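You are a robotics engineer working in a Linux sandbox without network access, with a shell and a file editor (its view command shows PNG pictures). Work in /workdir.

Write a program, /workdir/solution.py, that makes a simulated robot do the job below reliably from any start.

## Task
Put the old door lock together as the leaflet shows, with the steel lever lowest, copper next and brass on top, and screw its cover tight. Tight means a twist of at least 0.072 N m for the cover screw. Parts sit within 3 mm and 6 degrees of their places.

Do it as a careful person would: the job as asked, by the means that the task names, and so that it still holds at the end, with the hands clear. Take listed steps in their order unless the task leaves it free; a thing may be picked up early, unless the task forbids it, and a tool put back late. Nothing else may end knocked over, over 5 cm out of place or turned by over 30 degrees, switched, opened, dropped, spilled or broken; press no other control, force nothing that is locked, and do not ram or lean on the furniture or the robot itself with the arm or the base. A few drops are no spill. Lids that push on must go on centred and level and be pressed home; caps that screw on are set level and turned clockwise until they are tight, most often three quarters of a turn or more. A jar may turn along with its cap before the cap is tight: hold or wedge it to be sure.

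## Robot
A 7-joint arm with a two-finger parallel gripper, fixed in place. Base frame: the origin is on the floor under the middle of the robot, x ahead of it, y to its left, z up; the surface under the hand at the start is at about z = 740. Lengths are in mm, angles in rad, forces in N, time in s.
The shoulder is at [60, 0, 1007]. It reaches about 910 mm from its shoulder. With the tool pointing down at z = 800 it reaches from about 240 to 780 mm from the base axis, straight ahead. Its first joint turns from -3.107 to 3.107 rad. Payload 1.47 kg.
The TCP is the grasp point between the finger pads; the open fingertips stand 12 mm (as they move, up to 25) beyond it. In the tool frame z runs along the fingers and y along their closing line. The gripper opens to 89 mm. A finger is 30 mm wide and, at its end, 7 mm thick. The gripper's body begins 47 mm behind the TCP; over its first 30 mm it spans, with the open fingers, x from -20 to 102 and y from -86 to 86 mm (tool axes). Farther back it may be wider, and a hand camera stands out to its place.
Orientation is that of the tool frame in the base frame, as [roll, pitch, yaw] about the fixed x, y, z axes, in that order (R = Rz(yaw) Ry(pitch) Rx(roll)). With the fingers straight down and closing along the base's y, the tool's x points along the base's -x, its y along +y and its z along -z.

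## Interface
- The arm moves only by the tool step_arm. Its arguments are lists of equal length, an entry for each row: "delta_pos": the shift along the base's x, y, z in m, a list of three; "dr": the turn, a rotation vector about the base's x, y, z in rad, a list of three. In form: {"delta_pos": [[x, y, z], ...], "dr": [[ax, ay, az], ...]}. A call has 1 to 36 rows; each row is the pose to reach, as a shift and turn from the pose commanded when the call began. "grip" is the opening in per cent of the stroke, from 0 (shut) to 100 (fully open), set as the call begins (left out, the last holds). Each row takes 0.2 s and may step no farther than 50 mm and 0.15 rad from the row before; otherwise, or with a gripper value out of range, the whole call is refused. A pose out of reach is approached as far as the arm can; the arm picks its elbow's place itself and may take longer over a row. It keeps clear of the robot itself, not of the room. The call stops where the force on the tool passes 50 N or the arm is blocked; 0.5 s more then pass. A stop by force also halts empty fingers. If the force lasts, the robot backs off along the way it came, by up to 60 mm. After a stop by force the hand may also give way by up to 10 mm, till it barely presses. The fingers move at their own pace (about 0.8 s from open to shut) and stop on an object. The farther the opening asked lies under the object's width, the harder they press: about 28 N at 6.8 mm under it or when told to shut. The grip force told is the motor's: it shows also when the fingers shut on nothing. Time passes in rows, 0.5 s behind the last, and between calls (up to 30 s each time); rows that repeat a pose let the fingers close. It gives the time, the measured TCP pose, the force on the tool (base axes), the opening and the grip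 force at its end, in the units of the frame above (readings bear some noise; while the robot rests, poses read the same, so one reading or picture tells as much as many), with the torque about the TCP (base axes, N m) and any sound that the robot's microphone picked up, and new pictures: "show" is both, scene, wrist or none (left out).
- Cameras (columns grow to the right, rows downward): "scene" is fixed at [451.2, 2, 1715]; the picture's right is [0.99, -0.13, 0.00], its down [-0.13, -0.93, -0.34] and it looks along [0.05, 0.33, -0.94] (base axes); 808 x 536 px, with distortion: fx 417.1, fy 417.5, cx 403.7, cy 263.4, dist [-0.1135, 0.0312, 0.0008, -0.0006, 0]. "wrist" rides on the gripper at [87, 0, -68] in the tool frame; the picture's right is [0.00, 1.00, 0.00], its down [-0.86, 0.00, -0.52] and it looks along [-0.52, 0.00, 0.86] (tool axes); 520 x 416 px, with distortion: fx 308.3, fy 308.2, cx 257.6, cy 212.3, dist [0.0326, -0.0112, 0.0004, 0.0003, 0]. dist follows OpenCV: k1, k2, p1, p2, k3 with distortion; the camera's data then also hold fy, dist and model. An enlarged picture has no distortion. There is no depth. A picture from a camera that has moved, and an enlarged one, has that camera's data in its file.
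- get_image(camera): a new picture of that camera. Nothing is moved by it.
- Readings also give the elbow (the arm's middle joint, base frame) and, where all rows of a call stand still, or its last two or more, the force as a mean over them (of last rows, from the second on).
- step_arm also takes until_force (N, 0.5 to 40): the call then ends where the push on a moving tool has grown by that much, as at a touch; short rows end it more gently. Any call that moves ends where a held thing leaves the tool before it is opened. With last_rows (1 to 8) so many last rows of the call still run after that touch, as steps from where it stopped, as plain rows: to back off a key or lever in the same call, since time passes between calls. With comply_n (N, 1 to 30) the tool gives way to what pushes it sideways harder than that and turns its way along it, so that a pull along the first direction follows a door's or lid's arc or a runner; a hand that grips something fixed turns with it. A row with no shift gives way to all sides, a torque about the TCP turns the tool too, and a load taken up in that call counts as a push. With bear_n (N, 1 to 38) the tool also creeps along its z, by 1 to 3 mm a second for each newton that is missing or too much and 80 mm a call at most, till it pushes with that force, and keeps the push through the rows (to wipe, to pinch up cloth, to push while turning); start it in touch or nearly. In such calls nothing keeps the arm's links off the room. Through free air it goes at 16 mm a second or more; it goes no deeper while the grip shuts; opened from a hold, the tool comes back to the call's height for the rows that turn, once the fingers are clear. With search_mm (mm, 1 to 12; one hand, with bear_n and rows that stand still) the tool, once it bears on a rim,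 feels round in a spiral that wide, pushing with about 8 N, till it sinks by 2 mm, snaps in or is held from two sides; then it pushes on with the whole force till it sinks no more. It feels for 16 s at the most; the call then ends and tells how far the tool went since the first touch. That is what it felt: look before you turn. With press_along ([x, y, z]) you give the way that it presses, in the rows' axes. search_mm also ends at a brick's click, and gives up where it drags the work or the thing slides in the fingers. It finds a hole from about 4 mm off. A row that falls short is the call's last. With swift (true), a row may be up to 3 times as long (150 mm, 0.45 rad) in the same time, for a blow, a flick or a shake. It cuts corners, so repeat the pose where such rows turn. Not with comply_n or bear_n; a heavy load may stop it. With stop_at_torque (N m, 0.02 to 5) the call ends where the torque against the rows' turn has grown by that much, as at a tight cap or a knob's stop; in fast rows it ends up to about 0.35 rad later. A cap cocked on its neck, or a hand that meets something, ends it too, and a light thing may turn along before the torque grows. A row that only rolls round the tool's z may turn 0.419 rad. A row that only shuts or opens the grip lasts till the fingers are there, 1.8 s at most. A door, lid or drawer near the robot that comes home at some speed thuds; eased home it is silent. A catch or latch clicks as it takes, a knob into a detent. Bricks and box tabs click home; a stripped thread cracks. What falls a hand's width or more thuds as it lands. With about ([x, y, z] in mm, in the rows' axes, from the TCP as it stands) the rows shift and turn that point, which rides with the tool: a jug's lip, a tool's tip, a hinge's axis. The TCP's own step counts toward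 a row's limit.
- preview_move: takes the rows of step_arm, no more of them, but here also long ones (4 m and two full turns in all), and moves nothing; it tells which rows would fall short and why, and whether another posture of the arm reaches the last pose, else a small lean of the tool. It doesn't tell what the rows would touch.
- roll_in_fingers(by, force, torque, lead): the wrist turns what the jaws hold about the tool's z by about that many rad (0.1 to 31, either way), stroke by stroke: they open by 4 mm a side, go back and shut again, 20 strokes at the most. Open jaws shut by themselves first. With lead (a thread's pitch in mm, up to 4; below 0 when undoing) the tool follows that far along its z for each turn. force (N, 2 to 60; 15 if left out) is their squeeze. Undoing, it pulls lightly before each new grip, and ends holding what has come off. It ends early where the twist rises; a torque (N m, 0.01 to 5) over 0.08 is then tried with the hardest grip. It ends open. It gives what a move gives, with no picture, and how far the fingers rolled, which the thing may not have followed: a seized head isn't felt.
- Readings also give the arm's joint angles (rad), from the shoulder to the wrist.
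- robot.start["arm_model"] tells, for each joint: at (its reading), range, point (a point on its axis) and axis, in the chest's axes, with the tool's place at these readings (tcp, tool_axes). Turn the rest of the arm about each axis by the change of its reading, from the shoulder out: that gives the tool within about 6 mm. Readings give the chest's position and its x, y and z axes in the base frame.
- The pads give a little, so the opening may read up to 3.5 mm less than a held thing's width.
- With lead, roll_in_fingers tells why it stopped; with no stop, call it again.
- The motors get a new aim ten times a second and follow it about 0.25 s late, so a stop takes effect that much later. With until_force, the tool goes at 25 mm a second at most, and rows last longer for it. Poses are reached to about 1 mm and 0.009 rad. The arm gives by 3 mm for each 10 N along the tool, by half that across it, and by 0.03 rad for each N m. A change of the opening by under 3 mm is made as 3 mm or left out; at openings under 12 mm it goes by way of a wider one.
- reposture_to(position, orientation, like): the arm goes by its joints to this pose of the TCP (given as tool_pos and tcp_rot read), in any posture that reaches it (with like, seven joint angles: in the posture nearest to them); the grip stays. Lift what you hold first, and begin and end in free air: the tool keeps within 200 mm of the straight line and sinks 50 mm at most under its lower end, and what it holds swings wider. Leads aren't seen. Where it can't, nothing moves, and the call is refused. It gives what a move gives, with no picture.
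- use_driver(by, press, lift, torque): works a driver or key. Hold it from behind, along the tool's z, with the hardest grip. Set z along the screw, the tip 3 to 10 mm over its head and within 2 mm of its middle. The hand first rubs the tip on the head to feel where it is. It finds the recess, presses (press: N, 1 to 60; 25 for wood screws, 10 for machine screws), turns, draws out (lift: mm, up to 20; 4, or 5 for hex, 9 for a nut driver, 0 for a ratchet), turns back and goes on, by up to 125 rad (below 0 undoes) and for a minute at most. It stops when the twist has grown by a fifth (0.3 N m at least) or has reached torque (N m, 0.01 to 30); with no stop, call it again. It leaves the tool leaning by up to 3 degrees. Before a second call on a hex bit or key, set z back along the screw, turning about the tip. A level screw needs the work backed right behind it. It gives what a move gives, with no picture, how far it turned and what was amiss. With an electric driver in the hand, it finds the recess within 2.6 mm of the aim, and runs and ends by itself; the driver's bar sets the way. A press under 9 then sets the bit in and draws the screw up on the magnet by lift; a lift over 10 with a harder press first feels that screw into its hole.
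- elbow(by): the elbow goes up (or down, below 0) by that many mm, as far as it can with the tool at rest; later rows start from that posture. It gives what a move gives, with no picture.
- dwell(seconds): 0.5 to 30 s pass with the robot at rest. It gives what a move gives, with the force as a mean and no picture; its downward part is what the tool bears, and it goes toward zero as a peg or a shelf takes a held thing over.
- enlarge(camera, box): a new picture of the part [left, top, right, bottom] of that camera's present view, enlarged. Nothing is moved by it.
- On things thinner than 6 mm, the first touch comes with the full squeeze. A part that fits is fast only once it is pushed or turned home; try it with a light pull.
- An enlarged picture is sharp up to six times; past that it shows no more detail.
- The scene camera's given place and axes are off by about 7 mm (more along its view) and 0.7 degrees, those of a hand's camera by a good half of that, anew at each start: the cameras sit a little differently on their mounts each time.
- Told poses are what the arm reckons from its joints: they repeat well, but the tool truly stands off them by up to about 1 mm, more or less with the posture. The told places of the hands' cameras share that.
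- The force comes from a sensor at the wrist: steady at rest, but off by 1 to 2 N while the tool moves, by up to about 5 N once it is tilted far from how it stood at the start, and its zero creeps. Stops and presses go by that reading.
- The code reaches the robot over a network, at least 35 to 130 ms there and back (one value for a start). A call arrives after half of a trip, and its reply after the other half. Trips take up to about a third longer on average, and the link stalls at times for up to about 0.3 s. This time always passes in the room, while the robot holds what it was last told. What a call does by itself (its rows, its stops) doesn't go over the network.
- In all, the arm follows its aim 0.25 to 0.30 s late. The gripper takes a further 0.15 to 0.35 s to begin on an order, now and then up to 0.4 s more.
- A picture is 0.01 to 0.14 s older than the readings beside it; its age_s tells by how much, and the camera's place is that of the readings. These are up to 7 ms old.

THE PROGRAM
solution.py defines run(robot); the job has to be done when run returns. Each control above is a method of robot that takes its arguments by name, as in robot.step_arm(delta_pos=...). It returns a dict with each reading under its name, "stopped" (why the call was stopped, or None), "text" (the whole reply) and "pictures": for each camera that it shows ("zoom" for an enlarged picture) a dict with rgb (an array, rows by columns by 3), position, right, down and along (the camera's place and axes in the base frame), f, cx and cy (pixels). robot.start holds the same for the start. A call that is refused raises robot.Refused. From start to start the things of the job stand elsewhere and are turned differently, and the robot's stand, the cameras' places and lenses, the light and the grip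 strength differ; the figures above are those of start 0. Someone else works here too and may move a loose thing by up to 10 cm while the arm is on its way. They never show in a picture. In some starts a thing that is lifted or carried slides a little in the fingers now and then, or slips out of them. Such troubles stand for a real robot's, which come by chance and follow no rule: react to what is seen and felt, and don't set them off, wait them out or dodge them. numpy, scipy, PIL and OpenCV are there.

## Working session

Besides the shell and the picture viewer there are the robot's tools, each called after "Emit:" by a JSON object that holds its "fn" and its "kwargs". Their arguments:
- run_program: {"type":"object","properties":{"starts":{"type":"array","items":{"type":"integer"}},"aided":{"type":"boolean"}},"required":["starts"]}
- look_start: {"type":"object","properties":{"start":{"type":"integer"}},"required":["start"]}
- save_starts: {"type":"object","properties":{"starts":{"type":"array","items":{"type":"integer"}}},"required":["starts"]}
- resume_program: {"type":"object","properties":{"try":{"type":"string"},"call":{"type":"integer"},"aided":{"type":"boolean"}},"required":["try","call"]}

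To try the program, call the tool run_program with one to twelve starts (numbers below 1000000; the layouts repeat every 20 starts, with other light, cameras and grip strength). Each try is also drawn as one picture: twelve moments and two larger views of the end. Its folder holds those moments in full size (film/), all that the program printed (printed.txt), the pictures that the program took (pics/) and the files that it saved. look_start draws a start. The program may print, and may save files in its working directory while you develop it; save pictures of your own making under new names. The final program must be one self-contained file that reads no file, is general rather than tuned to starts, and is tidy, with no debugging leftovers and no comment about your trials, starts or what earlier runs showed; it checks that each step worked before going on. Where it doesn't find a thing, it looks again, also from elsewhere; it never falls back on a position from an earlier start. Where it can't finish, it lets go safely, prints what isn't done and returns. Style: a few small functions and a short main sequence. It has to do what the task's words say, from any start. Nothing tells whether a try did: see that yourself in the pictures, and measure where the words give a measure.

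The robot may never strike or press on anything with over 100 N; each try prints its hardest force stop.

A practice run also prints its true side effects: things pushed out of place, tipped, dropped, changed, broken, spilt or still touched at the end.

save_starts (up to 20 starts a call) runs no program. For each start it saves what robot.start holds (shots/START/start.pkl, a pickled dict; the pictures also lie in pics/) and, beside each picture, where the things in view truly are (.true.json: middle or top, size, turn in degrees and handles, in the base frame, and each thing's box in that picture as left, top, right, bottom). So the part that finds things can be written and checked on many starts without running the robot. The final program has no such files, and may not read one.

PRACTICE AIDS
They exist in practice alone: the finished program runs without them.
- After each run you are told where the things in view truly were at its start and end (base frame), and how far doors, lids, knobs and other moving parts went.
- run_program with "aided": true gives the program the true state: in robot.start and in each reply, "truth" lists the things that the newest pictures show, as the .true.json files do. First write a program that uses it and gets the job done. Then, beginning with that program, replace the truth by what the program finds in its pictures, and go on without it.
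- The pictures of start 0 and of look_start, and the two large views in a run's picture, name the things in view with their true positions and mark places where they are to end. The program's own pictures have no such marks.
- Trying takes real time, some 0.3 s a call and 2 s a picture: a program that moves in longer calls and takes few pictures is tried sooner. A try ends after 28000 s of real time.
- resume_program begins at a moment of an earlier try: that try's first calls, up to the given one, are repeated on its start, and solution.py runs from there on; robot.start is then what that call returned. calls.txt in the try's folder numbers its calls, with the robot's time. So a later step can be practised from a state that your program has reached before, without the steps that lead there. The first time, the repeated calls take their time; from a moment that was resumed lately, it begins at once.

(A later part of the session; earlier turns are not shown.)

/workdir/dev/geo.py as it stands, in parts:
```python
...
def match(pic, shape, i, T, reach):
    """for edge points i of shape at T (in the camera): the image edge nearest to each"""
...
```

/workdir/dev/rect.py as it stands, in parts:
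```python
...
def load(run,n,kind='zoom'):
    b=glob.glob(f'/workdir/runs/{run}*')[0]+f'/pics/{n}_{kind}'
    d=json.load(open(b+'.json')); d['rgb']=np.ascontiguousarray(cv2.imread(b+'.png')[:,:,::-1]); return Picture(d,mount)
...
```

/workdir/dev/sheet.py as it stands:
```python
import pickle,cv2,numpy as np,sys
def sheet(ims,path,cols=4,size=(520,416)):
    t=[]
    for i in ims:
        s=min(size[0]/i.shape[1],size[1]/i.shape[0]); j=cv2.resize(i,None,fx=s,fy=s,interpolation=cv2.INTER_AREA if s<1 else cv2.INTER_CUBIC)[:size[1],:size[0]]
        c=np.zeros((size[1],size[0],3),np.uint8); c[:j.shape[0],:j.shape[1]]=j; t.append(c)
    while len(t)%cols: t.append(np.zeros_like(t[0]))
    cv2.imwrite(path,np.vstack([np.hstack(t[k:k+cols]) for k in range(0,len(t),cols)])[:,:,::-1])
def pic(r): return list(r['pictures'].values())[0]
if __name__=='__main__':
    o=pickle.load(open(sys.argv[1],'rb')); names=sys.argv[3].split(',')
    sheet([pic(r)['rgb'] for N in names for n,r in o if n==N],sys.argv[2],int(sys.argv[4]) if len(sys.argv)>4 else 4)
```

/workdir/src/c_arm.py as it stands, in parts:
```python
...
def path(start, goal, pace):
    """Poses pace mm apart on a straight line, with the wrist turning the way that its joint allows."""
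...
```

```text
      [234] KEY fit 0.57 at [  4. -42.  60.] moved [0.36 0.15 0.25] [0.34 2.58 0.62] 0.4s
      [235] KEY fit 0.58 at [  4. -42.  60.] moved [ 0.02  0.01 -0.01] [-0.02  0.05  0.19] 0.1s
      [236] KEY fit 0.55 at [  4. -42.  60.] moved [0.37 0.13 0.04] [ 0.38 -0.15  0.14] 0.2s
   held [-0.37  0.13 -0.04] [-0.38 -0.15 -0.14] t 1033.2 F [0.3, 0.1, -0.5] M [-0.01, 0.04, -0.01] w 4.0
      [237] COVER fit 0.57 at [ 0. -0. 24.] moved [ 0.22 -0.21  0.31] [ 0.03 -0.03  0.08] 0.3s
   lowered -0.44 [-0.02  0.31] t 1045.5 F [0.0, 0.0, 0.3] M [-0.06, 0.01, -0.01] w 4.0
   check
      [238] KEY fit 0.65 at [  3. -43.  33.] moved [-0.84 -0.41 -0.42] [ 0.56 -0.05  0.02] 0.2s
The lock is put together; its screw held 0.20 N m.

start 26: the program ran to its end; ended at 1118 s after 590 calls; force stops 0; side effects: none; picture: runs/018_start26/film.png
truly, at the start (base frame, mm): latch bolt middle [402.0, 619.0, 747.0], turned -51.0 degrees; dead bolt middle [318.0, 559.0, 748.0], turned -32.0 degrees; spindle hub middle [598.0, 365.0, 750.0], turned -29.0 degrees; steel lever middle [219.0, 481.0, 755.0], turned -45.0 degrees; copper lever middle [255.0, 532.0, 755.0], turned -45.0 degrees; brass lever middle [179.0, 441.0, 755.0], turned -45.0 degrees; lock cover middle [544.0, 150.0, 748.0], turned -52.0 degrees; knob rose middle [674.0, 333.0, 744.0], turned -58.0 degrees; door knob middle [668.0, 194.0, 781.0], turned -45.0 degrees; door key middle [612.0, 251.0, 777.0], turned -45.0 degrees; cover screw middle [566.0, 297.0, 766.0], turned -45.0 degrees; cross screwdriver middle [335.0, 268.0, 755.0], turned 143.0 degrees; leaflet middle [704.0, 532.0, 873.0], turned -49.0 degrees
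truly, at the end (base frame, mm): latch bolt middle [417.0, 432.0, 768.0], turned -45.0 degrees; dead bolt middle [402.0, 381.0, 769.0], turned -45.0 degrees; lock cover middle [428.0, 378.0, 785.0], turned -45.0 degrees; knob rose middle [471.0, 376.0, 785.0], turned 32.0 degrees; door knob middle [472.0, 376.0, 801.0], turned -46.0 degrees; door key middle [399.0, 347.0, 795.0], turned -46.0 degrees; cover screw middle [409.0, 410.0, 774.0], turned -101.0 degrees; cross screwdriver middle [336.0, 267.0, 755.0], turned 142.0 degrees; leaflet middle [704.0, 532.0, 873.0], turned -49.0 degrees
5] [0.08 0.03 0.12] 0.5s
      [220] KNOB fit 0.47 at [300.  40.  59.] moved [-0.01 -0.02 -0.02] [-0.   -0.02  0.02] 0.2s
      [221] KNOB fit 0.44 at [300.  41.  60.] moved [-0.17 -0.02 -0.42] [0.25 0.05 0.02] 0.2s
   held [-0.02 -0.17  0.42] [ 0.05  0.25 -0.02] t 1052.4 F [0.2, 1.0, -1.5] M [-0.15, -0.01, 0.0] w 50.0
== put knob 1052.4
      [222] KNOB fit 0.42 at [32. 29. 75.] moved [ 0.08 -1.   -0.75] [-1.23 -0.12 -0.34] 0.6s
      [223] KNOB fit 0.42 at [32. 29. 75.] moved [-0.01 -0.02 -0.02] [ 0.01 -0.03 -0.07] 0.2s
      [224] KNOB fit 0.44 at [32. 30. 76.] moved [ 0.02 -0.05 -0.22] [-0.09 -0.15  0.01] 0.2s
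   held [-0.05  0.02  0.22] [-0.15 -0.09 -0.01] t 1057.6 F [0.1, 0.5, -1.9] M [-0.08, -0.03, 0.0] w 50.0
      [225] COVER fit 0.52 at [ 0. -0. 24.] moved [ 0.35 -0.2   0.24] [ 0.    0.   -0.13] 0.2s
   lowered -0.24 [0.07 0.35] t 1071.9 F [0.1, 0.7, -0.3] M [-0.03, -0.05, 0.0] w 50.0
   check
      [226] KNOB fit 0.58 at [33. 30. 41.] moved [0.2  0.03 0.35] [ 0.3  -0.02 -0.12] 0.2s
== pick key 1075.6
   plan (0, 0, 48) lean [ 0. -0.  0.] roll 113 clash [0, 0]
      [227] KEY fit 0.72 at [221.  41.  16.] moved [-1.75 -0.16  0.04] [-0.    0.01 -0.24] 0.1s
      [228] KEY fit 0.81 at [220.  41.  16.] moved [-0.37  0.12  0.01] [-0.    0.01  0.01] 0.1s
   lowered -0.20 [ 0.17 -0.14] t 1090.2 F [0.0, 0.4, -0.6] M [-0.05, -0.03, 0.01] w 12.7
      [229] KEY fit 0.60 at [221.  42.  57.] moved [-0.2   0.66  0.32] [0.24 2.97 0.18] 0.3s
      [230] KEY fit 0.63 at [221.  42.  57.] moved [ 0.01  0.04 -0.  ] [-0.08  0.07  0.01] 0.1s
      [231] KEY fit 0.65 at [221.  42.  57.] moved [-0.1   0.68  0.02] [0.23 0.02 0.01] 0.1s
   held [ 0.11  0.68 -0.01] [-0.22  0.02 -0.01] t 1094.3 F [-0.1, 0.7, -0.5] M [-0.1, -0.04, 0.0] w 4.1
== put key 1094.3
      [232] KEY fit 0.46 at [  4. -42.  59.] moved [ 0.18 -0.12 -0.06] [-0.15  2.98 -0.01] 0.3s
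      [233] KEY fit 0.46 at [  4. -42.  59.] moved [ 0.01  0.01 -0.02] [-0.04  0.06 -0.  ] 0.1s
      [234] KEY fit 0.43 at [  3. -42.  59.] moved [ 0.08 -0.11 -0.02] [-0.05 -0.2  -0.  ] 0.1s
   held [-0.08 -0.11  0.02] [ 0.04 -0.2   0.  ] t 1098.4 F [0.1, 0.8, -0.4] M [-0.12, -0.02, 0.01] w 4.1
      [235] COVER fit 0.51 at [ 0. -1. 24.] moved [ 0.4  -0.6  -0.02] [ 0.01 -0.04 -0.07] 0.2s
   lowered 0.01 [0.12 0.52] t 1110.4 F [0.4, 0.5, 0.2] M [-0.08, -0.04, 0.01] w 4.1
   check
      [236] KEY fit 0.65 at [  3. -42.  33.] moved [-0.88  0.41 -0.39] [-0.62  0.1  -0.5 ] 0.4s
The lock is put together; its screw held 0.33 N m.

start 27: the program ran to its end; ended at 1076 s after 582 calls; force stops 0; side effects: none; picture: runs/018_start27/film.png
truly, at the start (base frame, mm): latch bolt middle [292.0, 642.0, 747.0], turned -49.0 degrees; dead bolt middle [318.0, 545.0, 748.0], turned -46.0 degrees; spindle hub middle [679.0, 337.0, 750.0], turned -42.0 degrees; steel lever middle [219.0, 481.0, 755.0], turned -45.0 degrees; copper lever middle [258.0, 520.0, 755.0], turned -45.0 degrees; brass lever middle [179.0, 441.0, 755.0], turned -45.0 degrees; lock cover middle [560.0, 147.0, 748.0], turned -45.0 degrees; knob rose middle [734.0, 315.0, 744.0], turned -43.0 degrees; door knob middle [668.0, 194.0, 781.0], turned -45.0 degrees; door key middle [612.0, 251.0, 777.0], turned -45.0 degrees; cover screw middle [566.0, 297.0, 766.0], turned -45.0 degrees; cross screwdriver middle [333.0, 249.0, 755.0], turned 137.0 degrees
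truly, at the end (base frame, mm): latch bolt middle [417.0, 432.0, 768.0], turned -45.0 degrees; dead bolt middle [402.0, 382.0, 769.0], turned -45.0 degrees; lock cover middle [428.0, 378.0, 785.0], turned -45.0 degrees; knob rose middle [472.0, 377.0, 785.0], turned -12.0 degrees; door knob middle [472.0, 377.0, 801.0], turned -45.0 degrees; door key middle [399.0, 347.0, 795.0], turned -45.0 degrees; cover screw middle [409.0, 410.0, 774.0], turned -92.0 degrees; cross screwdriver middle [332.0, 250.0, 755.0], turned 138.0 degrees; leaflet middle [593.0, 615.0, 873.0], turned -40.0 degrees
[-0.69  0.11 -0.79] [-0.18 -0.63 -0.19] 0.5s
      [216] KNOB fit 0.48 at [300.  40.  60.] moved [-0.07 -0.02 -0.01] [ 0.04 -0.2  -0.03] 0.2s
      [217] KNOB fit 0.45 at [300.  40.  60.] moved [-0.68  0.45 -0.48] [-0.04 -0.51 -0.13] 0.2s
   held [ 0.45 -0.69  0.48] [-0.51 -0.04  0.13] t 1010.2 F [0.5, 0.1, -1.8] M [0.0, 0.08, 0.01] w 49.9
== put knob 1010.2
      [218] KNOB fit 0.44 at [32. 29. 75.] moved [-0.04 -1.31 -0.5 ] [-0.89 -0.54  0.24] 0.4s
      [219] KNOB fit 0.45 at [32. 29. 75.] moved [-0.06 -0.05 -0.06] [-0.    0.01 -0.17] 0.2s
      [220] KNOB fit 0.43 at [32. 30. 75.] moved [ 0.02 -0.42  0.03] [ 0.17 -0.38  0.01] 0.2s
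   held [-0.42  0.02 -0.03] [-0.38  0.17 -0.01] t 1015.5 F [0.4, 0.1, -1.7] M [0.0, 0.07, 0.02] w 49.9
      [221] COVER fit 0.50 at [ 0. -0. 24.] moved [ 0.2  -0.05  0.05] [-0.02  0.02  0.2 ] 0.1s
   lowered 0.06 [0.57 0.11] t 1029.8 F [0.2, 0.3, -0.4] M [-0.03, 0.03, 0.01] w 49.9
   check
      [222] KNOB fit 0.57 at [32. 30. 41.] moved [0.02 0.27 0.52] [0.16 0.04 0.07] 0.1s
== pick key 1033.5
   plan (0, 0, 48) lean [ 0. -0.  0.] roll 113 clash [0, 0]
      [223] KEY fit 0.75 at [221.  40.  16.] moved [-2.01 -0.05  0.02] [0.   0.01 0.24] 0.1s
      [224] KEY fit 0.72 at [221.  40.  16.] moved [0.03 0.17 0.06] [ 0.    0.01 -0.02] 0.1s
   lowered 0.13 [-0.26  0.05] t 1048.0 F [0.3, 0.3, -0.3] M [-0.03, 0.06, 0.01] w 13.7
      [225] KEY fit 0.60 at [220.  40.  57.] moved [-0.51 -0.26  0.09] [ 0.14 -0.2  -0.16] 0.3s
      [226] KEY fit 0.63 at [220.  40.  57.] moved [ 0.01 -0.04  0.01] [ 0.12 -0.03  0.01] 0.1s
      [227] KEY fit 0.61 at [220.  40.  57.] moved [-0.35 -0.27 -0.05] [0.16 0.05 0.1 ] 0.1s
   held [ 0.35 -0.27  0.05] [-0.16  0.05 -0.1 ] t 1052.0 F [0.2, 0.1, -0.6] M [-0.01, 0.04, 0.01] w 3.9
== put key 1052.0
      [228] KEY fit 0.45 at [  4. -42.  60.] moved [-0.35 -0.02  1.1 ] [0.17 2.8  0.01] 0.2s
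      [229] KEY fit 0.45 at [  4. -42.  60.] moved [-0.01 -0.01 -0.  ] [0.06 0.06 0.  ] 0.1s
      [230] KEY fit 0.47 at [  4. -42.  59.] moved [ 0.26 -0.06  0.08] [ 0.1  -0.11  0.  ] 0.1s
   held [-0.26 -0.06 -0.08] [-0.1  -0.11 -0.  ] t 1056.0 F [0.2, 0.2, -0.6] M [-0.02, 0.03, 0.01] w 3.9
      [231] COVER fit 0.50 at [ 1. -0. 24.] moved [ 0.58 -0.23 -0.1 ] [0.05 0.01 0.09] 0.2s
   lowered 0.33 [-0.26  0.48] t 1068.0 F [0.3, 0.2, -0.1] M [0.0, 0.04, 0.01] w 3.9
   check
      [232] KEY fit 0.67 at [  4. -42.  33.] moved [-1.12  0.17 -0.46] [-0.04  0.02 -0.12] 0.2s
The lock is put together; its screw held 0.18 N m.

start 31: the program ran to its end; ended at 1290 s after 677 calls; force stops 0; side effects: none; picture: runs/018_start31/film.png
truly, at the start (base frame, mm): latch bolt middle [430.0, 572.0, 747.0], turned -36.0 degrees; dead bolt middle [308.0, 570.0, 748.0], turned -39.0 degrees; spindle hub middle [647.0, 306.0, 750.0], turned -52.0 degrees; steel lever middle [219.0, 481.0, 755.0], turned -45.0 degrees; copper lever middle [258.0, 520.0, 755.0], turned -45.0 degrees; brass lever middle [179.0, 441.0, 755.0], turned -45.0 degrees; lock cover middle [541.0, 153.0, 748.0], turned -45.0 degrees; knob rose middle [742.0, 300.0, 744.0], turned -43.0 degrees; door knob middle [668.0, 194.0, 781.0], turned -45.0 degrees; door key middle [612.0, 251.0, 777.0], turned -45.0 degrees; cover screw middle [566.0, 297.0, 766.0], turned -45.0 degrees
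truly, at the end (base frame, mm): latch bolt middle [417.0, 432.0, 768.0], turned -45.0 degrees; dead bolt middle [403.0, 382.0, 769.0], turned -45.0 degrees; lock cover middle [429.0, 378.0, 785.0], turned -45.0 degrees; knob rose middle [472.0, 377.0, 785.0], turned -31.0 degrees; door knob middle [473.0, 377.0, 801.0], turned -46.0 degrees; door key middle [401.0, 346.0, 794.0], turned -45.0 degrees; cover screw middle [409.0, 410.0, 774.0], turned -92.0 degrees; cross screwdriver middle [273.0, 284.0, 755.0], turned 134.0 degrees; leaflet middle [620.0, 598.0, 873.0], turned -49.0 degrees
-0.29 -0.26] [-0.08  0.4   0.24] 0.4s
      [257] KNOB fit 0.47 at [300.  41.  59.] moved [ 0.   -0.03 -0.02] [-0.04  0.06  0.02] 0.1s
      [258] KNOB fit 0.46 at [300.  41.  59.] moved [ 0.2  -0.17 -0.17] [-0.01  0.34  0.08] 0.1s
   held [-0.17  0.2   0.16] [ 0.34 -0.01 -0.08] t 1223.3 F [0.0, -0.6, -2.0] M [0.11, -0.02, -0.01] w 49.9
== put knob 1223.3
      [259] KNOB fit 0.45 at [32. 30. 76.] moved [ 0.06  0.41 -0.06] [0.17 0.17 0.48] 0.6s
      [260] KNOB fit 0.46 at [32. 30. 76.] moved [-0.    0.01  0.01] [-0.    0.03  0.16] 0.3s
      [261] KNOB fit 0.45 at [32. 30. 76.] moved [ 0.05  0.38 -0.08] [0.14 0.18 0.14] 0.2s
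   held [0.38 0.04 0.08] [ 0.19  0.14 -0.14] t 1228.3 F [0.1, -0.7, -1.7] M [0.12, -0.01, 0.0] w 49.9
      [262] COVER fit 0.50 at [ 0.  1. 24.] moved [0.26 0.89 0.04] [-0.01 -0.   -0.11] 0.3s
   lowered 0.12 [0.26 0.05] t 1243.0 F [0.5, -0.3, -0.3] M [0.11, 0.0, -0.01] w 49.9
   check
      [263] KNOB fit 0.59 at [32. 31. 41.] moved [0.17 0.2  0.54] [ 0.23  0.12 -0.01] 0.2s
== pick key 1246.7
   plan (0, 0, 48) lean [ 0. -0.  0.] roll 113 clash [0, 0]
      [264] KEY fit 0.79 at [220.  41.  16.] moved [-2.36 -0.05  0.05] [-0.    0.01  0.02] 0.3s
      [265] KEY fit 0.80 at [221.  41.  16.] moved [ 0.38 -0.06  0.15] [-0.    0.01  0.01] 0.1s
   lowered 0.34 [-0.59  0.14] t 1261.6 F [0.2, -0.6, -0.2] M [0.11, 0.0, 0.0] w 12.8
      [266] KEY fit 0.67 at [220.  42.  57.] moved [-0.62 -0.02  0.35] [-0.11 -0.35 -0.07] 0.2s
      [267] KEY fit 0.69 at [219.  42.  57.] moved [-0.02  0.01  0.01] [-0.02 -0.03  0.01] 0.1s
      [268] KEY fit 0.67 at [220.  42.  57.] moved [-0.3  -0.02 -0.03] [-0.09  0.05 -0.06] 0.1s
   held [ 0.3  -0.02  0.03] [0.09 0.05 0.06] t 1265.7 F [0.3, -0.3, -1.0] M [0.07, 0.03, 0.0] w 4.0
== put key 1265.7
      [269] KEY fit 0.60 at [  4. -42.  60.] moved [-0.76 -0.05  0.89] [-0.11 -0.28  0.03] 0.3s
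      [270] KEY fit 0.60 at [  3. -42.  60.] moved [-0.02  0.    0.02] [-0.01 -0.02  0.03] 0.1s
      [271] KEY fit 0.59 at [  4. -42.  59.] moved [-0.12 -0.07  0.03] [-0.07  0.01  0.01] 0.2s
   held [ 0.12 -0.07 -0.02] [ 0.07  0.01 -0.01] t 1269.6 F [0.0, -0.8, -0.7] M [0.13, -0.03, 0.0] w 4.0
      [272] COVER fit 0.59 at [ 0.  1. 24.] moved [0.5  0.65 0.05] [ 0.04 -0.02 -0.05] 0.3s
   lowered 0.10 [-0.01 -0.12] t 1281.7 F [0.3, -0.8, 0.3] M [0.07, 0.0, -0.01] w 4.0
   check
      [273] KEY fit 0.77 at [  4. -41.  33.] moved [ 0.01 -0.08 -0.05] [ 0.02 -0.12  0.34] 0.2s
The lock is put together; its screw held 0.18 N m.
```

```bash
cd /workdir; for s in 34 35 36 37 38 39 22 23 25 26 27 31; do echo "#### $s"; grep -n -E 'Mishap|STOP|SOUND|Not done|inspected|Traceback' runs/018_start$s/printed.txt | cut -c1-150 | head -14; done
```

```text
#### 34
#### 35
172:   STOP stopped in row 9: the held thing left the tool; the commanded pose is now the measured one t 245.1 F [-0.5, -0.5, 0.1] M [0.09, -0.06, 0.0
173:Mishap with the hub: stopped in row 9: the held thing left the tool; the commanded pose is now the measured one
211:  inspected hub [573.1 362.2 750.7] z axis [-0. -0.  1.] -54
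214:Mishap with the hub: it was no longer where it had been seen
252:  inspected hub [645.8 305.7 750.4] z axis [ 0. -0.  1.] 127
321:   STOP stopped in row 3: the held thing left the tool; the commanded pose is now the measured one t 471.4 F [-0.5, -0.3, 0.5] M [0.05, -0.06, 0.0
322:Mishap with the steel lever: stopped in row 3: the held thing left the tool; the commanded pose is now the measured one
422:  inspected steel lever [570.2 580.5 740.4] z axis [-0.03  0.09  1.  ] 55
425:Mishap with the steel lever: it was no longer where it had been seen
476:  inspected steel lever [530.2 610.2 784.8] z axis [0.2  0.23 0.95] 140
477:Mishap with the steel lever: it is out of reach
479:Mishap with the steel lever: it is out of reach
481:Mishap with the steel lever: it is out of reach
483:Mishap with the steel lever: it is out of reach
#### 36
381:Mishap with the screwdriver: there is no room for the fingers
414:Mishap with the screwdriver: there is no room for the fingers
447:Mishap with the screwdriver: there is no room for the fingers
480:Mishap with the screwdriver: there is no room for the fingers
513:Mishap with the screwdriver: there is no room for the fingers
546:Mishap with the screwdriver: there is no room for the fingers
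579:Mishap with the screwdriver: there is no room for the fingers
612:Mishap with the screwdriver: there is no room for the fingers
620:Not done: screw, rose, knob, key; the screwdriver could not be handled
#### 37
128:Mishap with the hub: it was no longer where it had been seen
166:  inspected hub [586.  384.2 750.6] z axis [0. 0. 1.] -26
324:   STOP stopped in row 10: it sank and bears again, or is held from two sides; the commanded pose is now the measured one t 619.0 F [0.6, 0.3, 0.1
#### 38
286:   STOP stopped in row 10: it sank and bears again, or is held from two sides; the commanded pose is now the measured one t 518.2 F [0.4, 0.6, 0.5
#### 39
184:   STOP stopped in row 8: the held thing left the tool; the commanded pose is now the measured one t 304.0 F [0.4, 0.1, -0.3] M [-0.03, 0.04, -0.0
185:Mishap with the latch bolt: stopped in row 8: the held thing left the tool; the commanded pose is now the measured one
223:  inspected latch bolt [381.4 605.3 749. ] z axis [ 0.01 -0.    1.  ] -22
251:   STOP stopped in row 9: the held thing left the tool; the commanded pose is now the measured one t 404.3 F [0.5, 0.1, -0.4] M [-0.02, 0.07, -0.0
252:Mishap with the steel lever: stopped in row 9: the held thing left the tool; the commanded pose is now the measured one
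360:  inspected steel lever [316.4 426.8 761.9] z axis [-0.33  0.35  0.88] -46
401:   STOP stopped in row 6: the held thing left the tool; the commanded pose is now the measured one t 628.3 F [0.4, 0.3, -0.5] M [-0.06, 0.03, -0.0
405:Mishap with the brass lever: it is not in the fingers
444:  inspected brass lever [176.4 439.8 756.8] z axis [0.01 0.01 1.  ] -46
642:Mishap with the knob: it is not in the fingers
657:Mishap with the knob: it was no longer where it had been seen
667:Mishap with the knob: it was no longer where it had been seen
677:Mishap with the knob: it was no longer where it had been seen
687:Mishap with the knob: it was no longer where it had been seen
#### 22
308:   STOP stopped in row 10: it sank and bears again, or is held from two sides; the commanded pose is now the measured one t 580.1 F [-0.6, -0.2, 0
#### 23
362:   STOP stopped in row 7: the held thing left the tool; the commanded pose is now the measured one t 855.9 F [-0.4, 0.2, 1.6] M [-0.04, 0.04, 0.02
#### 25
307:   STOP stopped in row 10: it sank and bears again, or is held from two sides; the commanded pose is now the measured one t 509.6 F [-0.2, -0.1, 0
#### 26
126:Mishap with the hub: it was no longer where it had been seen
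164:  inspected hub [544.7 436.1 750.1] z axis [ 0. -0.  1.] -30
306:   STOP stopped in row 10: it sank and bears again, or is held from two sides; the commanded pose is now the measured one t 557.6 F [-0.2, 0.4, -0
#### 27
302:   STOP stopped in row 10: it sank and bears again, or is held from two sides; the commanded pose is now the measured one t 535.8 F [0.7, 0.9, 0.5
#### 31
469:   STOP stopped in row 6: the held thing left the tool; the commanded pose is now the measured one t 1139.4 F [0.1, -1.0, -0.3] M [0.16, -0.03, 0.
473:Mishap with the rose: it is not in the fingers
511:  inspected rose [742.6 297.7 746.3] z axis [ 0.   -0.01  1.  ] -24
```

```bash
cd /workdir; f=runs/018_start35/printed.txt; n=$(grep -n '== pick steel' $f | head -1 | cut -d: -f1); sed -n "$n,+48p" $f | cut -c1-170
```

```text
== pick steel lever 446.5
   plan (-25, -0.7999999999999998, -1.5) lean [ 0. -0.  0.] roll 70 clash [0, 0]
      [195] LEVER14 fit 0.91 at [-220.  -75.   -4.] moved [-0.38  0.37  0.42] [-0.11  0.17 -0.08] 0.3s
      [196] LEVER14 fit 0.89 at [-220.  -75.   -4.] moved [ 0.03 -0.05 -0.  ] [-0.03  0.02  0.03] 0.2s
   lowered 0.93 [0.37 0.14] t 457.8 F [-0.9, -0.7, 0.3] M [0.12, -0.13, 0.01] w 34.9
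      [197] LEVER14 fit 0.85 at [-220.  -76.   35.] moved [ 0.06 -0.79 -0.29] [ 0.04 -0.05  0.19] 0.4s
      [198] LEVER14 fit 0.81 at [-220.  -76.   35.] moved [ 0.04 -0.03 -0.06] [ 0.04 -0.04 -0.05] 0.2s
      [199] LEVER14 fit 0.81 at [-220.  -76.   35.] moved [-0.01 -0.81 -0.2 ] [0.03 0.02 0.16] 0.2s
   held [ 0.01 -0.81  0.2 ] [-0.03  0.02 -0.16] t 461.8 F [-1.1, -0.5, -0.3] M [0.09, -0.15, 0.0] w 25.6
== put steel lever 461.8
      [200] LEVER14 fit 0.72 at [  1. -16.  25.] moved [ 0.3   0.18 -0.01] [ 0.18 -0.14  0.03] 0.7s
      [201] LEVER14 fit 0.72 at [  1. -16.  25.] moved [ 0.  0. -0.] [ 0.07 -0.    0.  ] 0.4s
      [202] LEVER14 fit 0.74 at [  1. -16.  25.] moved [0.21 0.23 0.12] [ 0.08 -0.05  0.11] 0.3s
   held [-0.21  0.23 -0.12] [-0.08 -0.05 -0.11] t 466.0 F [-1.1, -0.9, -0.3] M [0.14, -0.15, 0.02] w 25.6
      [203] CASE fit 0.56 at [0. 0. 1.] moved [0.27 0.1  0.12] [0.04 0.02 0.01] 1.3s
   STOP stopped in row 3: the held thing left the tool; the commanded pose is now the measured one t 471.4 F [-0.5, -0.3, 0.5] M [0.05, -0.06, 0.01] w 0.0
Mishap with the steel lever: stopped in row 3: the held thing left the tool; the commanded pose is now the measured one
== pick steel lever 476.6
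  over [  1. -16.] 330
    guess LEVER14 [(0.42, -176, -57), (0.41, -176, -57), (0.4, -176, -65), (0.39, -5, -15)]
    guess LEVER14 [(0.43, -168, -52), (0.42, -168, -52), (0.41, -168, -60), (0.39, -2, -15)]
    guess LEVER14 [(0.43, -160, -52), (0.42, -160, -50), (0.4, -160, -57), (0.4, 0, -15)]
    guess LEVER14 [(0.43, -152, -50), (0.43, -152, -52), (0.39, -152, -21), (0.36, -155, -52)]
      [204] LEVER14 fit 0.30 at [-171.  -68.    6.] moved [-11.37   0.6   -2.33] [ 6.23 -1.03  0.43] 0.3s
      [205] LEVER14 fit 0.31 at [-169.  -70.    7.] moved [-9.21 -0.93 -1.33] [-7.09 -0.27 -0.13] 0.4s
    colour brass [50. 36. 20.] [0.72 0.4 ]
      [206] LEVER14 fit 0.26 at [-164.  -69.   19.] moved [-11.66  -2.84  -3.22] [ 9.47 -1.24  0.53] 0.5s
      [207] LEVER14 fit 0.29 at [-160.  -58.   22.] moved [-8.44  8.28 -0.7 ] [-9.59 -1.18 -1.16] 0.5s
    colour brass [43.5 32.  17. ] [0.74 0.39]
      [208] LEVER14 fit 0.29 at [-161.  -64.   22.] moved [-8.62  4.93 -0.98] [-9.3  -1.02 -0.92] 0.5s
      [209] LEVER14 fit 0.22 at [-159.  -68.   26.] moved [-6.8   1.24  3.37] [5.79 0.06 0.17] 0.5s
    colour brass [47. 34. 18.] [0.72 0.38]
      [210] LEVER14 fit 0.31 at [-179.  -68.   -7.] moved [-11.37   0.43  -1.94] [ 2.7  -0.48  0.13] 0.6s
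      [211] LEVER14 fit 0.32 at [-176.  -65.   -6.] moved [-8.79  4.15 -0.28] [-3.88  0.34  0.27] 0.5s
    colour brass [48.5 35.  18. ] [0.72 0.37]
      [212] LEVER14 fit 0.32 at [-168.  -73.    8.] moved [-8.52 -7.22 -0.19] [-7.22 -0.02 -0.  ] 0.5s
      [213] LEVER14 fit 0.30 at [-171.  -68.    6.] moved [-11.25  -2.04  -2.19] [ 6.39 -1.02  0.55] 0.4s
    colour brass [52. 38. 21.] [0.73 0.4 ]
      [214] LEVER14 fit 0.33 at [-186.  -83.  -19.] moved [-10.03  -9.22   0.68] [-0.58 -0.79  0.42] 0.5s
      [215] LEVER14 fit 0.32 at [-184.  -64.  -19.] moved [-8.5   9.66  0.55] [-0.17  0.58  0.42] 0.4s
    colour brass [50. 38. 21.] [0.76 0.42]
  over [   0 -140] 330
    guess LEVER14 [(0.38, -176, 60), (0.38, -176, 73), (0.37, -173, 73), (0.36, -173, 52)]
    guess LEVER14 [(0.39, -168, 71), (0.39, -168, 57), (0.38, -165, 73), (0.37, -165, 26)]
    guess LEVER14 [(0.4, -160, 68), (0.39, -157, 63), (0.38, -157, 28), (0.37, -160, 92)]
    guess LEVER14 [(0.4, -152, 63), (0.38, -150, 60), (0.38, -152, 86), (0.37, -150, 26)]
      [216] LEVER14 fit 0.25 at [-159.  -80.   24.] moved [-6.38 -3.01  1.57] [ 8.49  0.75 -0.41] 0.4s
      [217] LEVER14 fit 0.28 at [-160.  -81.   22.] moved [-7.17 -4.63 -0.08] [-9.91 -1.19 -1.06] 0.3s
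    colour brass [50. 37. 20.] [0.74 0.4 ]
```

```bash
cd /workdir; f=runs/018_start36/printed.txt; n=$(grep -n '== pick screwdriver' $f | head -1 | cut -d: -f1); sed -n "$n,+3p" $f | cut -c1-170; grep 'found screwdriver' $f; echo; f=runs/018_start39/printed.txt; n=$(grep -n '== pick knob' $f | head -1 | cut -d: -f1); sed -n "$n,+14p" $f | cut -c1-190; echo;  f=runs/018_start35/printed.txt; sed -n '158,260p' $f | grep -v 'HUB fit 0.[0-9]* at.*xx' | cut -c1-150 | awk 'NR<28 || (NR>52 && NR<72) || NR>92'
```

```text
== pick screwdriver 867.2
   plan (148, 0, -10) lean [ 0. -0.  0.] roll 107 clash [0, 0]
      [188] DRIVER fit 0.70 at [ -10. -126.   -8.] moved [-0.93 -0.2  -0.01] [-0.   -0.04 -0.24] 0.3s
      [189] DRIVER fit 0.70 at [ -10. -126.   -8.] moved [0.05 0.09 0.02] [-0.   -0.03  0.02] 0.1s
  found screwdriver (array([331., 296., 753.]), -37)

== pick knob 1222.4
   plan (0, 0, 50) lean [-0. -0.  0.] roll 29 clash [0, 0]
      [328] KNOB fit 0.58 at [300.  40.  21.] moved [-2.68 -0.47  0.26] [0.   0.01 0.21] 0.2s
      [329] KNOB fit 0.52 at [300.  40.  20.] moved [ 0.02  0.17 -0.01] [0. 0. 0.] 0.1s
   lowered -0.20 [-0.29 -0.56] t 1236.9 F [-0.4, 0.5, -0.2] M [-0.08, -0.05, 0.0] w 59.2
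      [330] KNOB fit 0.43 at [300.  39.  60.] moved [-0.8  -0.69 -0.66] [-1.09 -0.6  -0.01] 0.4s
      [331] KNOB fit 0.47 at [300.  39.  60.] moved [-0.19 -0.1  -0.08] [ 0.04 -0.26 -0.16] 0.1s
      [332] KNOB fit 0.43 at [300.  40.  60.] moved [-0.84  0.18 -0.16] [-0.   -0.56 -0.11] 0.1s
   held [ 0.19 -0.84  0.15] [-0.56 -0.    0.12] t 1240.6 F [-0.6, 0.1, -1.2] M [-0.01, -0.09, -0.01] w 49.9
== put knob 1240.6
      [333] KNOB fit 0.34 at [32. 28. 73.] moved [-0.31 -1.16 -2.21] [-1.12 -0.81 -0.22] 0.4s
      [334] KNOB fit 0.35 at [32. 28. 73.] moved [ 0.09 -0.06 -0.1 ] [ 0.01 -0.29 -0.05] 0.2s
      [335] KNOB fit 0.30 at [32. 31. 75.] moved [ 0.21  1.38 -0.25] [ 0.71 -0.42 -0.07] 0.2s
Mishap with the knob: it is not in the fingers
== put knob 1248.0

  found screw (array([567., 294., 767.]), -45)
  found rose (array([716., 265., 747.]), 165)
  found knob (array([670., 192., 782.]), -45)
  found key (array([613., 248., 778.]), -45)
== pick hub 216.9
   plan (0, 2, 5) lean [ 5. -0.  0.] roll 13 clash [0, 0]
      [99] HUB fit 0.71 at [195. 167. -11.] moved [ 0.14 -0.06  0.2 ] [-0.   -0.    0.06] 0.4s
      [100] HUB fit 0.71 at [195. 167. -11.] moved [-0.02 -0.12  0.24] [0.   0.01 0.01] 0.3s
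   lowered 0.37 [0.48 0.81] t 237.2 F [-0.2, -0.5, 0.4] M [0.08, -0.02, 0.02] w 31.3
      [101] HUB fit 0.40 at [197. 167.  29.] moved [ 1.76 -0.14  0.16] [-0.07  0.12  0.67] 0.6s
      [102] HUB fit 0.73 at [197. 167.  29.] moved [0.28 0.08 0.06] [ 0.09 -0.06 -0.73] 0.5s
      [103] HUB fit 0.70 at [197. 167.  29.] moved [ 2.01 -0.15  0.11] [ 0.    0.05 -0.16] 0.3s
   held [-0.01  2.02 -0.13] [0.03 0.   0.16] t 241.2 F [-0.2, -0.2, 0.0] M [0.03, -0.02, 0.02] w 22.1
== put hub 241.2
   STOP stopped in row 9: the held thing left the tool; the commanded pose is now the measured one t 245.1 F [-0.5, -0.5, 0.1] M [0.09, -0.06, 0.02] w
Mishap with the hub: stopped in row 9: the held thing left the tool; the commanded pose is now the measured one
== pick hub 250.8
  over [65. 57.] 260
    guess HUB [(0.39, 48, 34), (0.38, 48, 34), (0.3, 48, 34), (0.28, 48, 34)]
    guess HUB [(0.35, 44, 32), (0.33, 44, 32), (0.27, 46, 32), (0.26, 46, 32)]
    guess HUB [(0.33, 42, 30), (0.31, 42, 30), (0.24, 44, 30), (0.23, 42, 32)]
    guess HUB [(0.28, 40, 28), (0.26, 40, 28), (0.21, 40, 28), (0.2, 40, 28)]
      [104] HUB fit 0.70 at [113.  92. -11.] moved [-0.57  0.24  1.06] [ 0.04  0.01 -0.06] 0.4s
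      [105] HUB fit 0.70 at [113.  92. -11.] moved [-0.57  0.24  1.06] [-0.04 -0.01 -0.06] 0.4s
  found hub (array([573., 362., 751.]), -54)
      [106] HUB fit 0.70 at [114.  92. -11.] moved [ 0.32  0.14 -0.51] [ 0.08  0.01 -0.02] 0.4s
      [107] HUB fit 0.69 at [114.  92. -11.] moved [ 0.33  0.13 -0.5 ] [-8.04  5.85 -0.03] 0.6s
      [133] HUB fit 0.71 at [114.  92. -11.] moved [ 0. -0.  0.] [ 0.02 -0.03 -0.  ] 0.3s
  inspected hub [573.1 362.2 750.7] z axis [-0. -0.  1.] -54
   plan (0, 2, 5) lean [-0. -0.  0.] roll 4 clash [0, 10]
      [134] HUB fit 0.03 at [114.  90. -11.] moved [ 0.55 -2.5   0.04] [ 0.    0.   -0.05] 0.4s
Mishap with the hub: it was no longer where it had been seen
== pick hub 298.9
  over [114.  92.] 220
    guess HUB [(0.36, 91, 12), (0.35, 91, 12), (0.3, 91, 12), (0.28, 91, 12)]
    guess HUB [(0.3, 85, 10), (0.3, 85, 12), (0.25, 85, 10), (0.24, 85, 10)]
    guess HUB [(0.26, 79, 10), (0.26, 77, 10), (0.21, -46, -14), (0.21, -46, -14)]
    guess HUB [(0.23, 71, 8), (0.23, 71, 8), (0.21, 71, 8), (0.2, 71, 8)]
      [135] HUB fit 0.75 at [205. 104. -10.] moved [-0.56 -0.56  1.14] [-0.06  0.02  0.56] 0.3s
      [136] HUB fit 0.75 at [205. 104. -10.] moved [-0.56 -0.57  1.16] [ 0.03 -0.03  0.57] 0.4s
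  found hub (array([646., 306., 751.]), 127)
      [137] HUB fit 0.68 at [205. 104. -11.] moved [ 0.25 -0.17 -0.86] [ 0.19 -0.06 -0.  ] 0.5s
      [138] HUB fit 0.68 at [205. 104. -11.] moved [ 0.26 -0.12 -0.85] [ 7.87 -5.95 -0.02] 0.5s
      [139] HUB fit 0.67 at [205. 104. -11.] moved [ 0.25 -0.15 -0.86] [-7.9   5.86 -0.  ] 0.5s
      [140] HUB fit 0.68 at [205. 104. -11.] moved [ 0.25 -0.15 -0.85] [-5.82 -8.06  0.02] 0.4s
      [141] HUB fit 0.61 at [205. 104. -11.] moved [ 0.3  -0.12 -0.81] [  1.89 -13.61  -0.02] 0.6s
      [163] HUB fit 0.26 at [205. 104.  -5.] moved [ 0.38 -0.07 -0.78] [-5.    0.36 -0.3 ] 0.6s
      [164] HUB fit 0.68 at [205. 104. -11.] moved [ 0.01  0.04 -0.  ] [-0.23  0.02 -0.  ] 0.4s
  inspected hub [645.8 305.7 750.4] z axis [ 0. -0.  1.] 127
   plan (0, 2, 5) lean [-0. -0.  0.] roll 11 clash [0, 0]
      [165] HUB fit 0.75 at [205. 104. -11.] moved [0.1  0.06 0.22] [-0.   -0.   -0.01] 0.4s
      [166] HUB fit 0.73 at [205. 104. -11.] moved [-0.02  0.09  0.2 ] [-0.    0.01 -0.  ] 0.2s
   lowered 0.27 [ 0.09 -0.1 ] t 348.6 F [-0.6, -0.3, -0.3] M [0.05, -0.08, 0.01] w 30.9
      [167] HUB fit 0.79 at [206. 104.  29.] moved [0.62 0.48 0.33] [0.23 0.04 0.01] 0.5s
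      [168] HUB fit 0.79 at [206. 104.  29.] moved [0.   0.01 0.01] [ 0.02  0.02 -0.  ] 0.2s
      [169] HUB fit 0.78 at [206. 104.  29.] moved [0.56 0.2  0.05] [0.09 0.07 0.01] 0.3s
   held [ 0.29  0.53 -0.06] [ 0.07  0.09 -0.01] t 352.6 F [-0.7, -0.6, -0.4] M [0.09, -0.1, 0.0] w 22.1
```

```bash
cd /workdir; grep -n 'KNOB' runs/018_start39/printed.txt | head -8 | cut -c1-60
```

```text
631:      [328] KNOB fit 0.58 at [300.  40.  21.] moved [-2.
632:      [329] KNOB fit 0.52 at [300.  40.  20.] moved [ 0.
634:      [330] KNOB fit 0.43 at [300.  39.  60.] moved [-0.
635:      [331] KNOB fit 0.47 at [300.  39.  60.] moved [-0.
636:      [332] KNOB fit 0.43 at [300.  40.  60.] moved [-0.
639:      [333] KNOB fit 0.34 at [32. 28. 73.] moved [-0.31 
640:      [334] KNOB fit 0.35 at [32. 28. 73.] moved [ 0.09 
641:      [335] KNOB fit 0.30 at [32. 31. 75.] moved [ 0.21 
```

```bash
cd /workdir; sed -n 643,656p runs/018_start39/printed.txt | cut -c1-190; python3 dev/show.py 018_start39 "332,334,335,350" 3
```

```text
== put knob 1248.0
      [336] KNOB fit 0.29 at [299.  38.  51.] moved [-0.67 -2.19 -4.46] [-1.52 -0.87 -0.15] 0.4s
      [337] KNOB fit 0.31 at [299.  38.  51.] moved [ 0.04 -0.04 -0.1 ] [ 0.06 -0.21 -0.09] 0.2s
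      [338] KNOB fit 0.22 at [299.  41.  55.] moved [-0.81  0.53 -0.34] [-1.51 -0.14 -0.05] 0.2s
   lowered 78.47 [ 0.26 -0.76] t 1258.2 F [-0.2, 0.4, 0.4] M [-0.05, -0.04, -0.02] w 49.5
== pick knob 1261.7
  over [300.  41.] 260
    guess RACK [(0.44, -65, 0), (0.44, -65, 0), (0.36, -32, 0), (0.35, -32, 0)]
      [339] RACK fit 0.85 at [235.  41.  -8.] moved [ 0.57 -0.23  0.55] [-0.    0.04 -0.02] 0.3s
      [340] RACK fit 0.85 at [235.  41.  -8.] moved [ 0.57 -0.23  0.55] [ 0.   -0.04 -0.02] 0.3s
  found knob (array([669., 193., 782.]), -45)
  found key (array([613., 250., 778.]), -45)
   plan (0, 0, 50) lean [-0. -0.  0.] roll 29 clash [0, 0]
      [341] KNOB fit 0.10 at [304.  39.  21.] moved [ 1.77 -1.43  0.01] [ 0.    0.01 -0.24] 0.4s
```

View /workdir/pics/a.png

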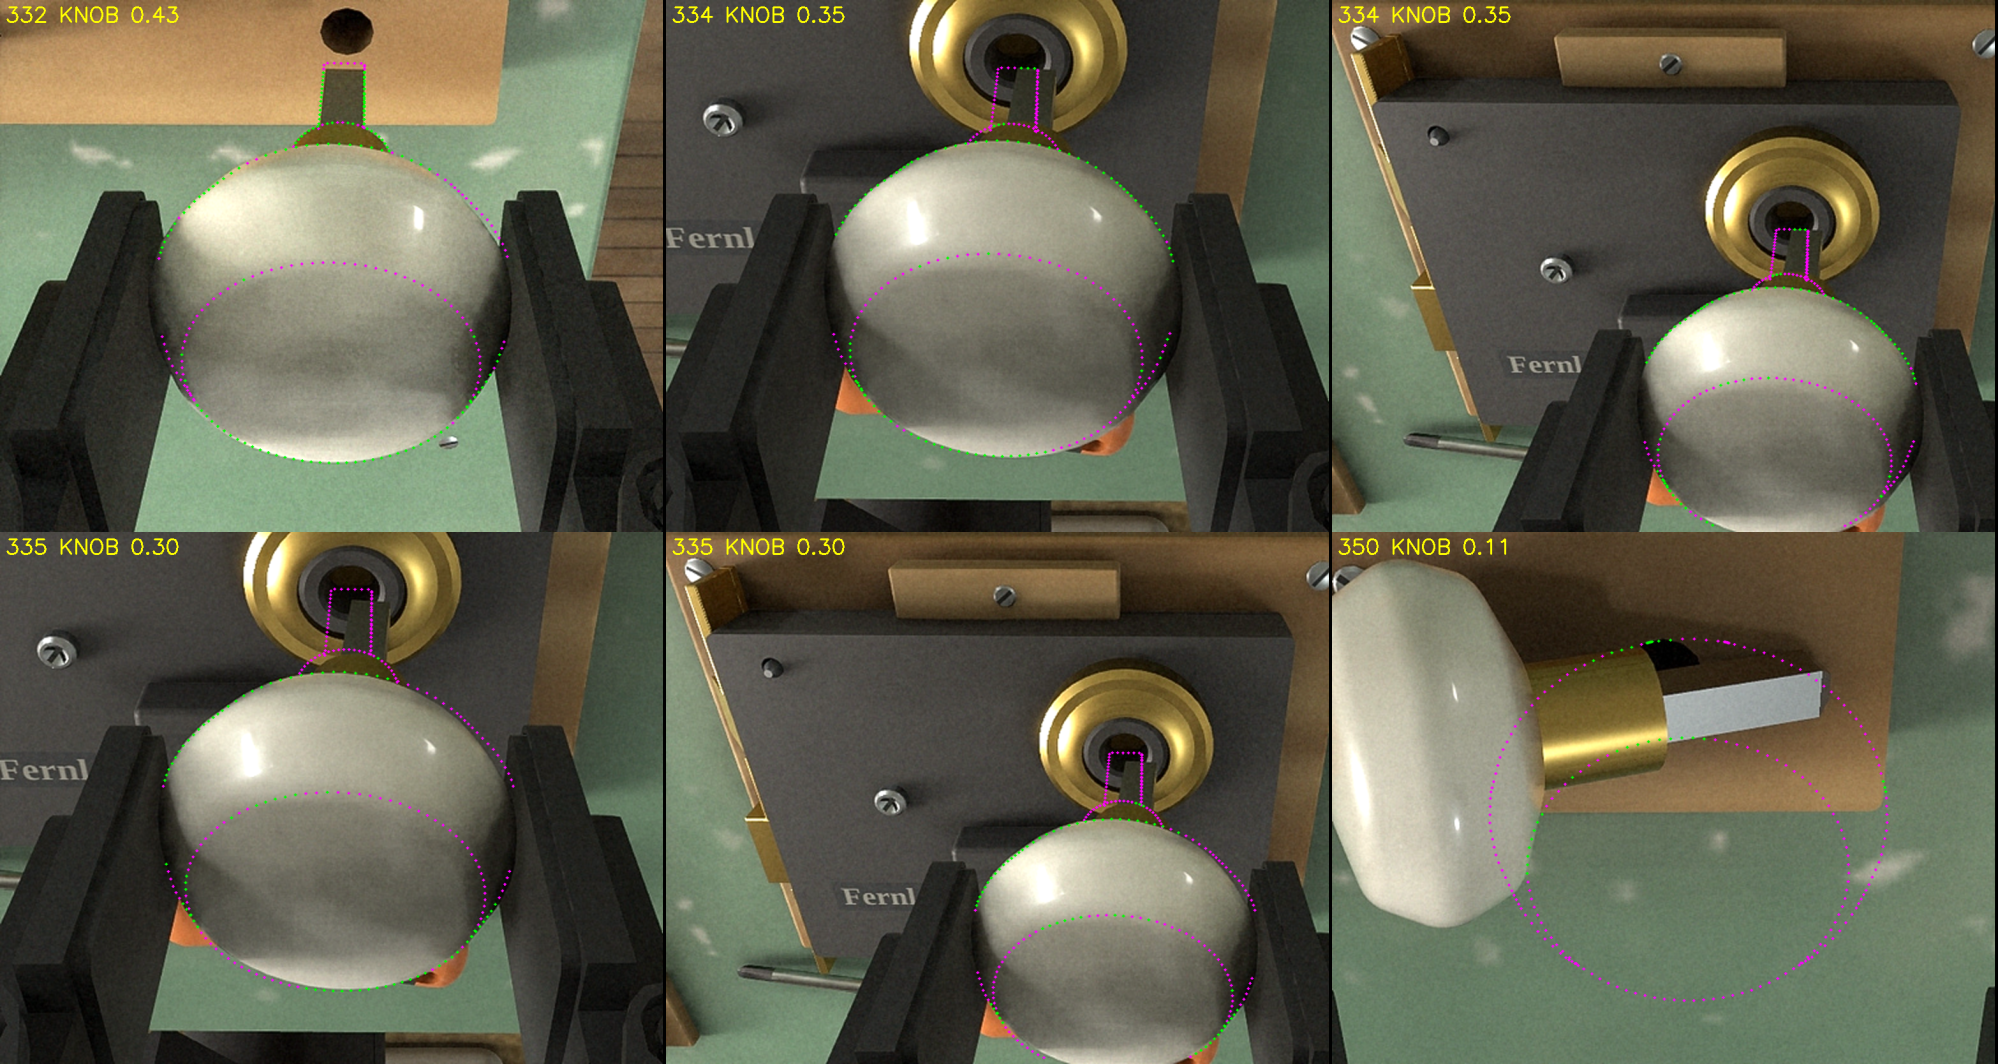

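```bash
cd /workdir; cat > dev/slides.py <<'EOF'
import sys,re,glob,numpy as np
for f in sorted(sum((glob.glob(f'/workdir/runs/{r}*/printed.txt')+glob.glob(f'/workdir/runs/{r}*/debug.txt') for r in sys.argv[1:]),[])):
    name=None; first=True; last=[]
    for l in open(f):
        if l.startswith('== pick'): name=l[8:].rsplit(' ',1)[0]; first=True
        m=re.match(r'\s+\[(\d+)\] \w+ fit ([\d.]+)',l)
        if m: last=(last+[(int(m[1]),float(m[2]))])[-3:]
        if l.startswith('   held'):
            v=[np.array(x.split(),float) for x in re.findall(r'\[([^\]]*)\]',l)[:2]]
            if np.linalg.norm(v[0])>(3 if first else 1.5) or np.linalg.norm(v[1])>2.5: print(f.split('/')[3],name,'first' if first else '',v[0],v[1],last)
            first=False
EOF
python3 dev/slides.py 015 018; cat dev/refit.py | head -30; python3 - <<'EOF'
import json
d=json.load(open('/workdir/shots/0/pics/000_scene.true.json')) if __import__('os').path.exists('/workdir/shots/0/pics/000_scene.true.json') else None
print([ (t) for t in (d if isinstance(d,list) else d.get('things',d)) if 'knob' in str(t) or 'key' in str(t) or 'screw' in str(t)])
EOF
```

```text
015_start10 steel lever  [0.84 0.01 1.51] [ 0.01 -0.12 -0.26] [(151, 0.77), (152, 0.77), (153, 0.69)]
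015_start10 screwdriver  [ 1.14 -1.29 -0.1 ] [-0.03  0.4   0.17] [(216, 0.46), (217, 0.48), (218, 0.58)]
015_start10 screwdriver  [ 1.25 -0.94 -0.26] [ 0.21  0.75 -0.47] [(233, 0.54), (234, 0.55), (235, 0.59)]
015_start13 screwdriver first [-1.75 -0.56  4.91] [-0.2   1.74  0.56] [(203, 0.76), (204, 0.77), (205, 0.62)]
015_start8 screwdriver  [-1.6   0.21  0.33] [-0.14 -0.89  0.19] [(193, 0.7), (194, 0.72), (195, 0.7)]
015_start8 screwdriver  [-4.11 -0.05  0.52] [ 0.25 -2.52 -0.39] [(201, 0.59), (202, 0.58), (203, 0.55)]
018_start23 screwdriver  [-1.    1.15 -0.  ] [-0.18 -0.35  0.33] [(187, 0.59), (188, 0.61), (189, 0.65)]
018_start23 screwdriver  [ 0.96 -1.26 -0.1 ] [ 0.14  0.42 -0.44] [(203, 0.45), (204, 0.58), (205, 0.68)]
018_start31 latch bolt  [0.28 0.22 1.17] [ 0.09 -2.9   0.02] [(110, 0.79), (111, 0.79), (112, 0.73)]
018_start31 rose  [-0.71  0.14  2.36] [ 0.07 -2.07 -0.04] [(249, 0.77), (250, 0.77), (251, 0.65)]
018_start37 hub  [-0.01 -2.52  0.05] [-0.15 -0.06 -0.04] [(105, 0.15), (106, 0.16), (107, 0.59)]
018_start37 screwdriver  [-1.62  2.17 -0.2 ] [-0.33 -0.16  0.56] [(196, 0.26), (197, 0.42), (198, 0.66)]
018_start37 screwdriver  [ 1.79 -1.6   0.27] [ 0.29  0.01 -0.59] [(212, 0.48), (213, 0.43), (214, 0.6)]
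018_start39 screwdriver  [-4.07  1.02  1.84] [ 0.02 -4.96 -0.56] [(297, 0.71), (298, 0.73), (299, 0.6)]
018_start39 screwdriver  [-4.15 -1.49  0.56] [ 0.22 -3.   -0.02] [(313, 0.42), (314, 0.54), (315, 0.52)]
"""refit.py RUN n,n : run logged fits again with the present code"""
import sys
sys.path.insert(0,'/workdir/dev')
from show import *
L=log(sys.argv[1]); ims=[]
for n in eval('['+sys.argv[2]+']'):
    e=L[n]; sh=globals()[e['shape']]; P=pics(e)
    R,fit=locate(P,sh,e['T'],e['sigma'],others(e),e['frame'])
    print(n,e['shape'],round(e['fit'],2),'->',round(fit,2),apply(inv(e['T'])@R,sh.middle)-sh.middle,turn_of(inv(e['T'])@R),'old',turn_of(inv(e['T'])@e['R']))
    ims.append(draw(P[0],sh,R,others(e),f'{n} {fit:.2f}'))
cols=4; w=500
sheet(ims,'/workdir/pics/a.png',cols,(w,w*4//5))
[{'name': 'knob rose', 'centre': [656.0, 323.0, 744.0], 'size': [46.0, 46.0, 9.0], 'yaw': -17.0, 'tilt': 0, 'foot_top_z': [740.0, 749.0], 'box': [460, 253, 478, 272]}, {'name': 'door knob', 'centre': [668.0, 194.0, 781.0], 'size': [50.0, 50.0, 74.0], 'yaw': -45.0, 'tilt': 0, 'foot_top_z': [744.0, 818.0], 'box': [479, 295, 502, 317]}, {'name': 'door key', 'centre': [612.0, 251.0, 777.0], 'size': [28.0, 6.0, 67.0], 'yaw': -45.0, 'tilt': 0, 'foot_top_z': [744.0, 811.0], 'box': [454, 282, 466, 292]}, {'name': 'cover screw', 'centre': [566.0, 297.0, 766.0], 'size': [9.0, 9.0, 20.0], 'yaw': -45.0, 'tilt': 0, 'foot_top_z': [756.0, 776.0]}, {'name': 'cross screwdriver', 'centre': [319.0, 300.0, 755.0], 'size': [204.0, 34.0, 31.0], 'yaw': 136.0, 'tilt': 0, 'foot_top_z': [740.0, 771.0], 'handles': [[360.0, 261.0, 755.0]], 'box': [301, 268, 369, 319]}]
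```

```bash
cd /workdir; python3 dev/show.py 018_start39 "341,339,351,354" 2
```

```text
(no output)
```

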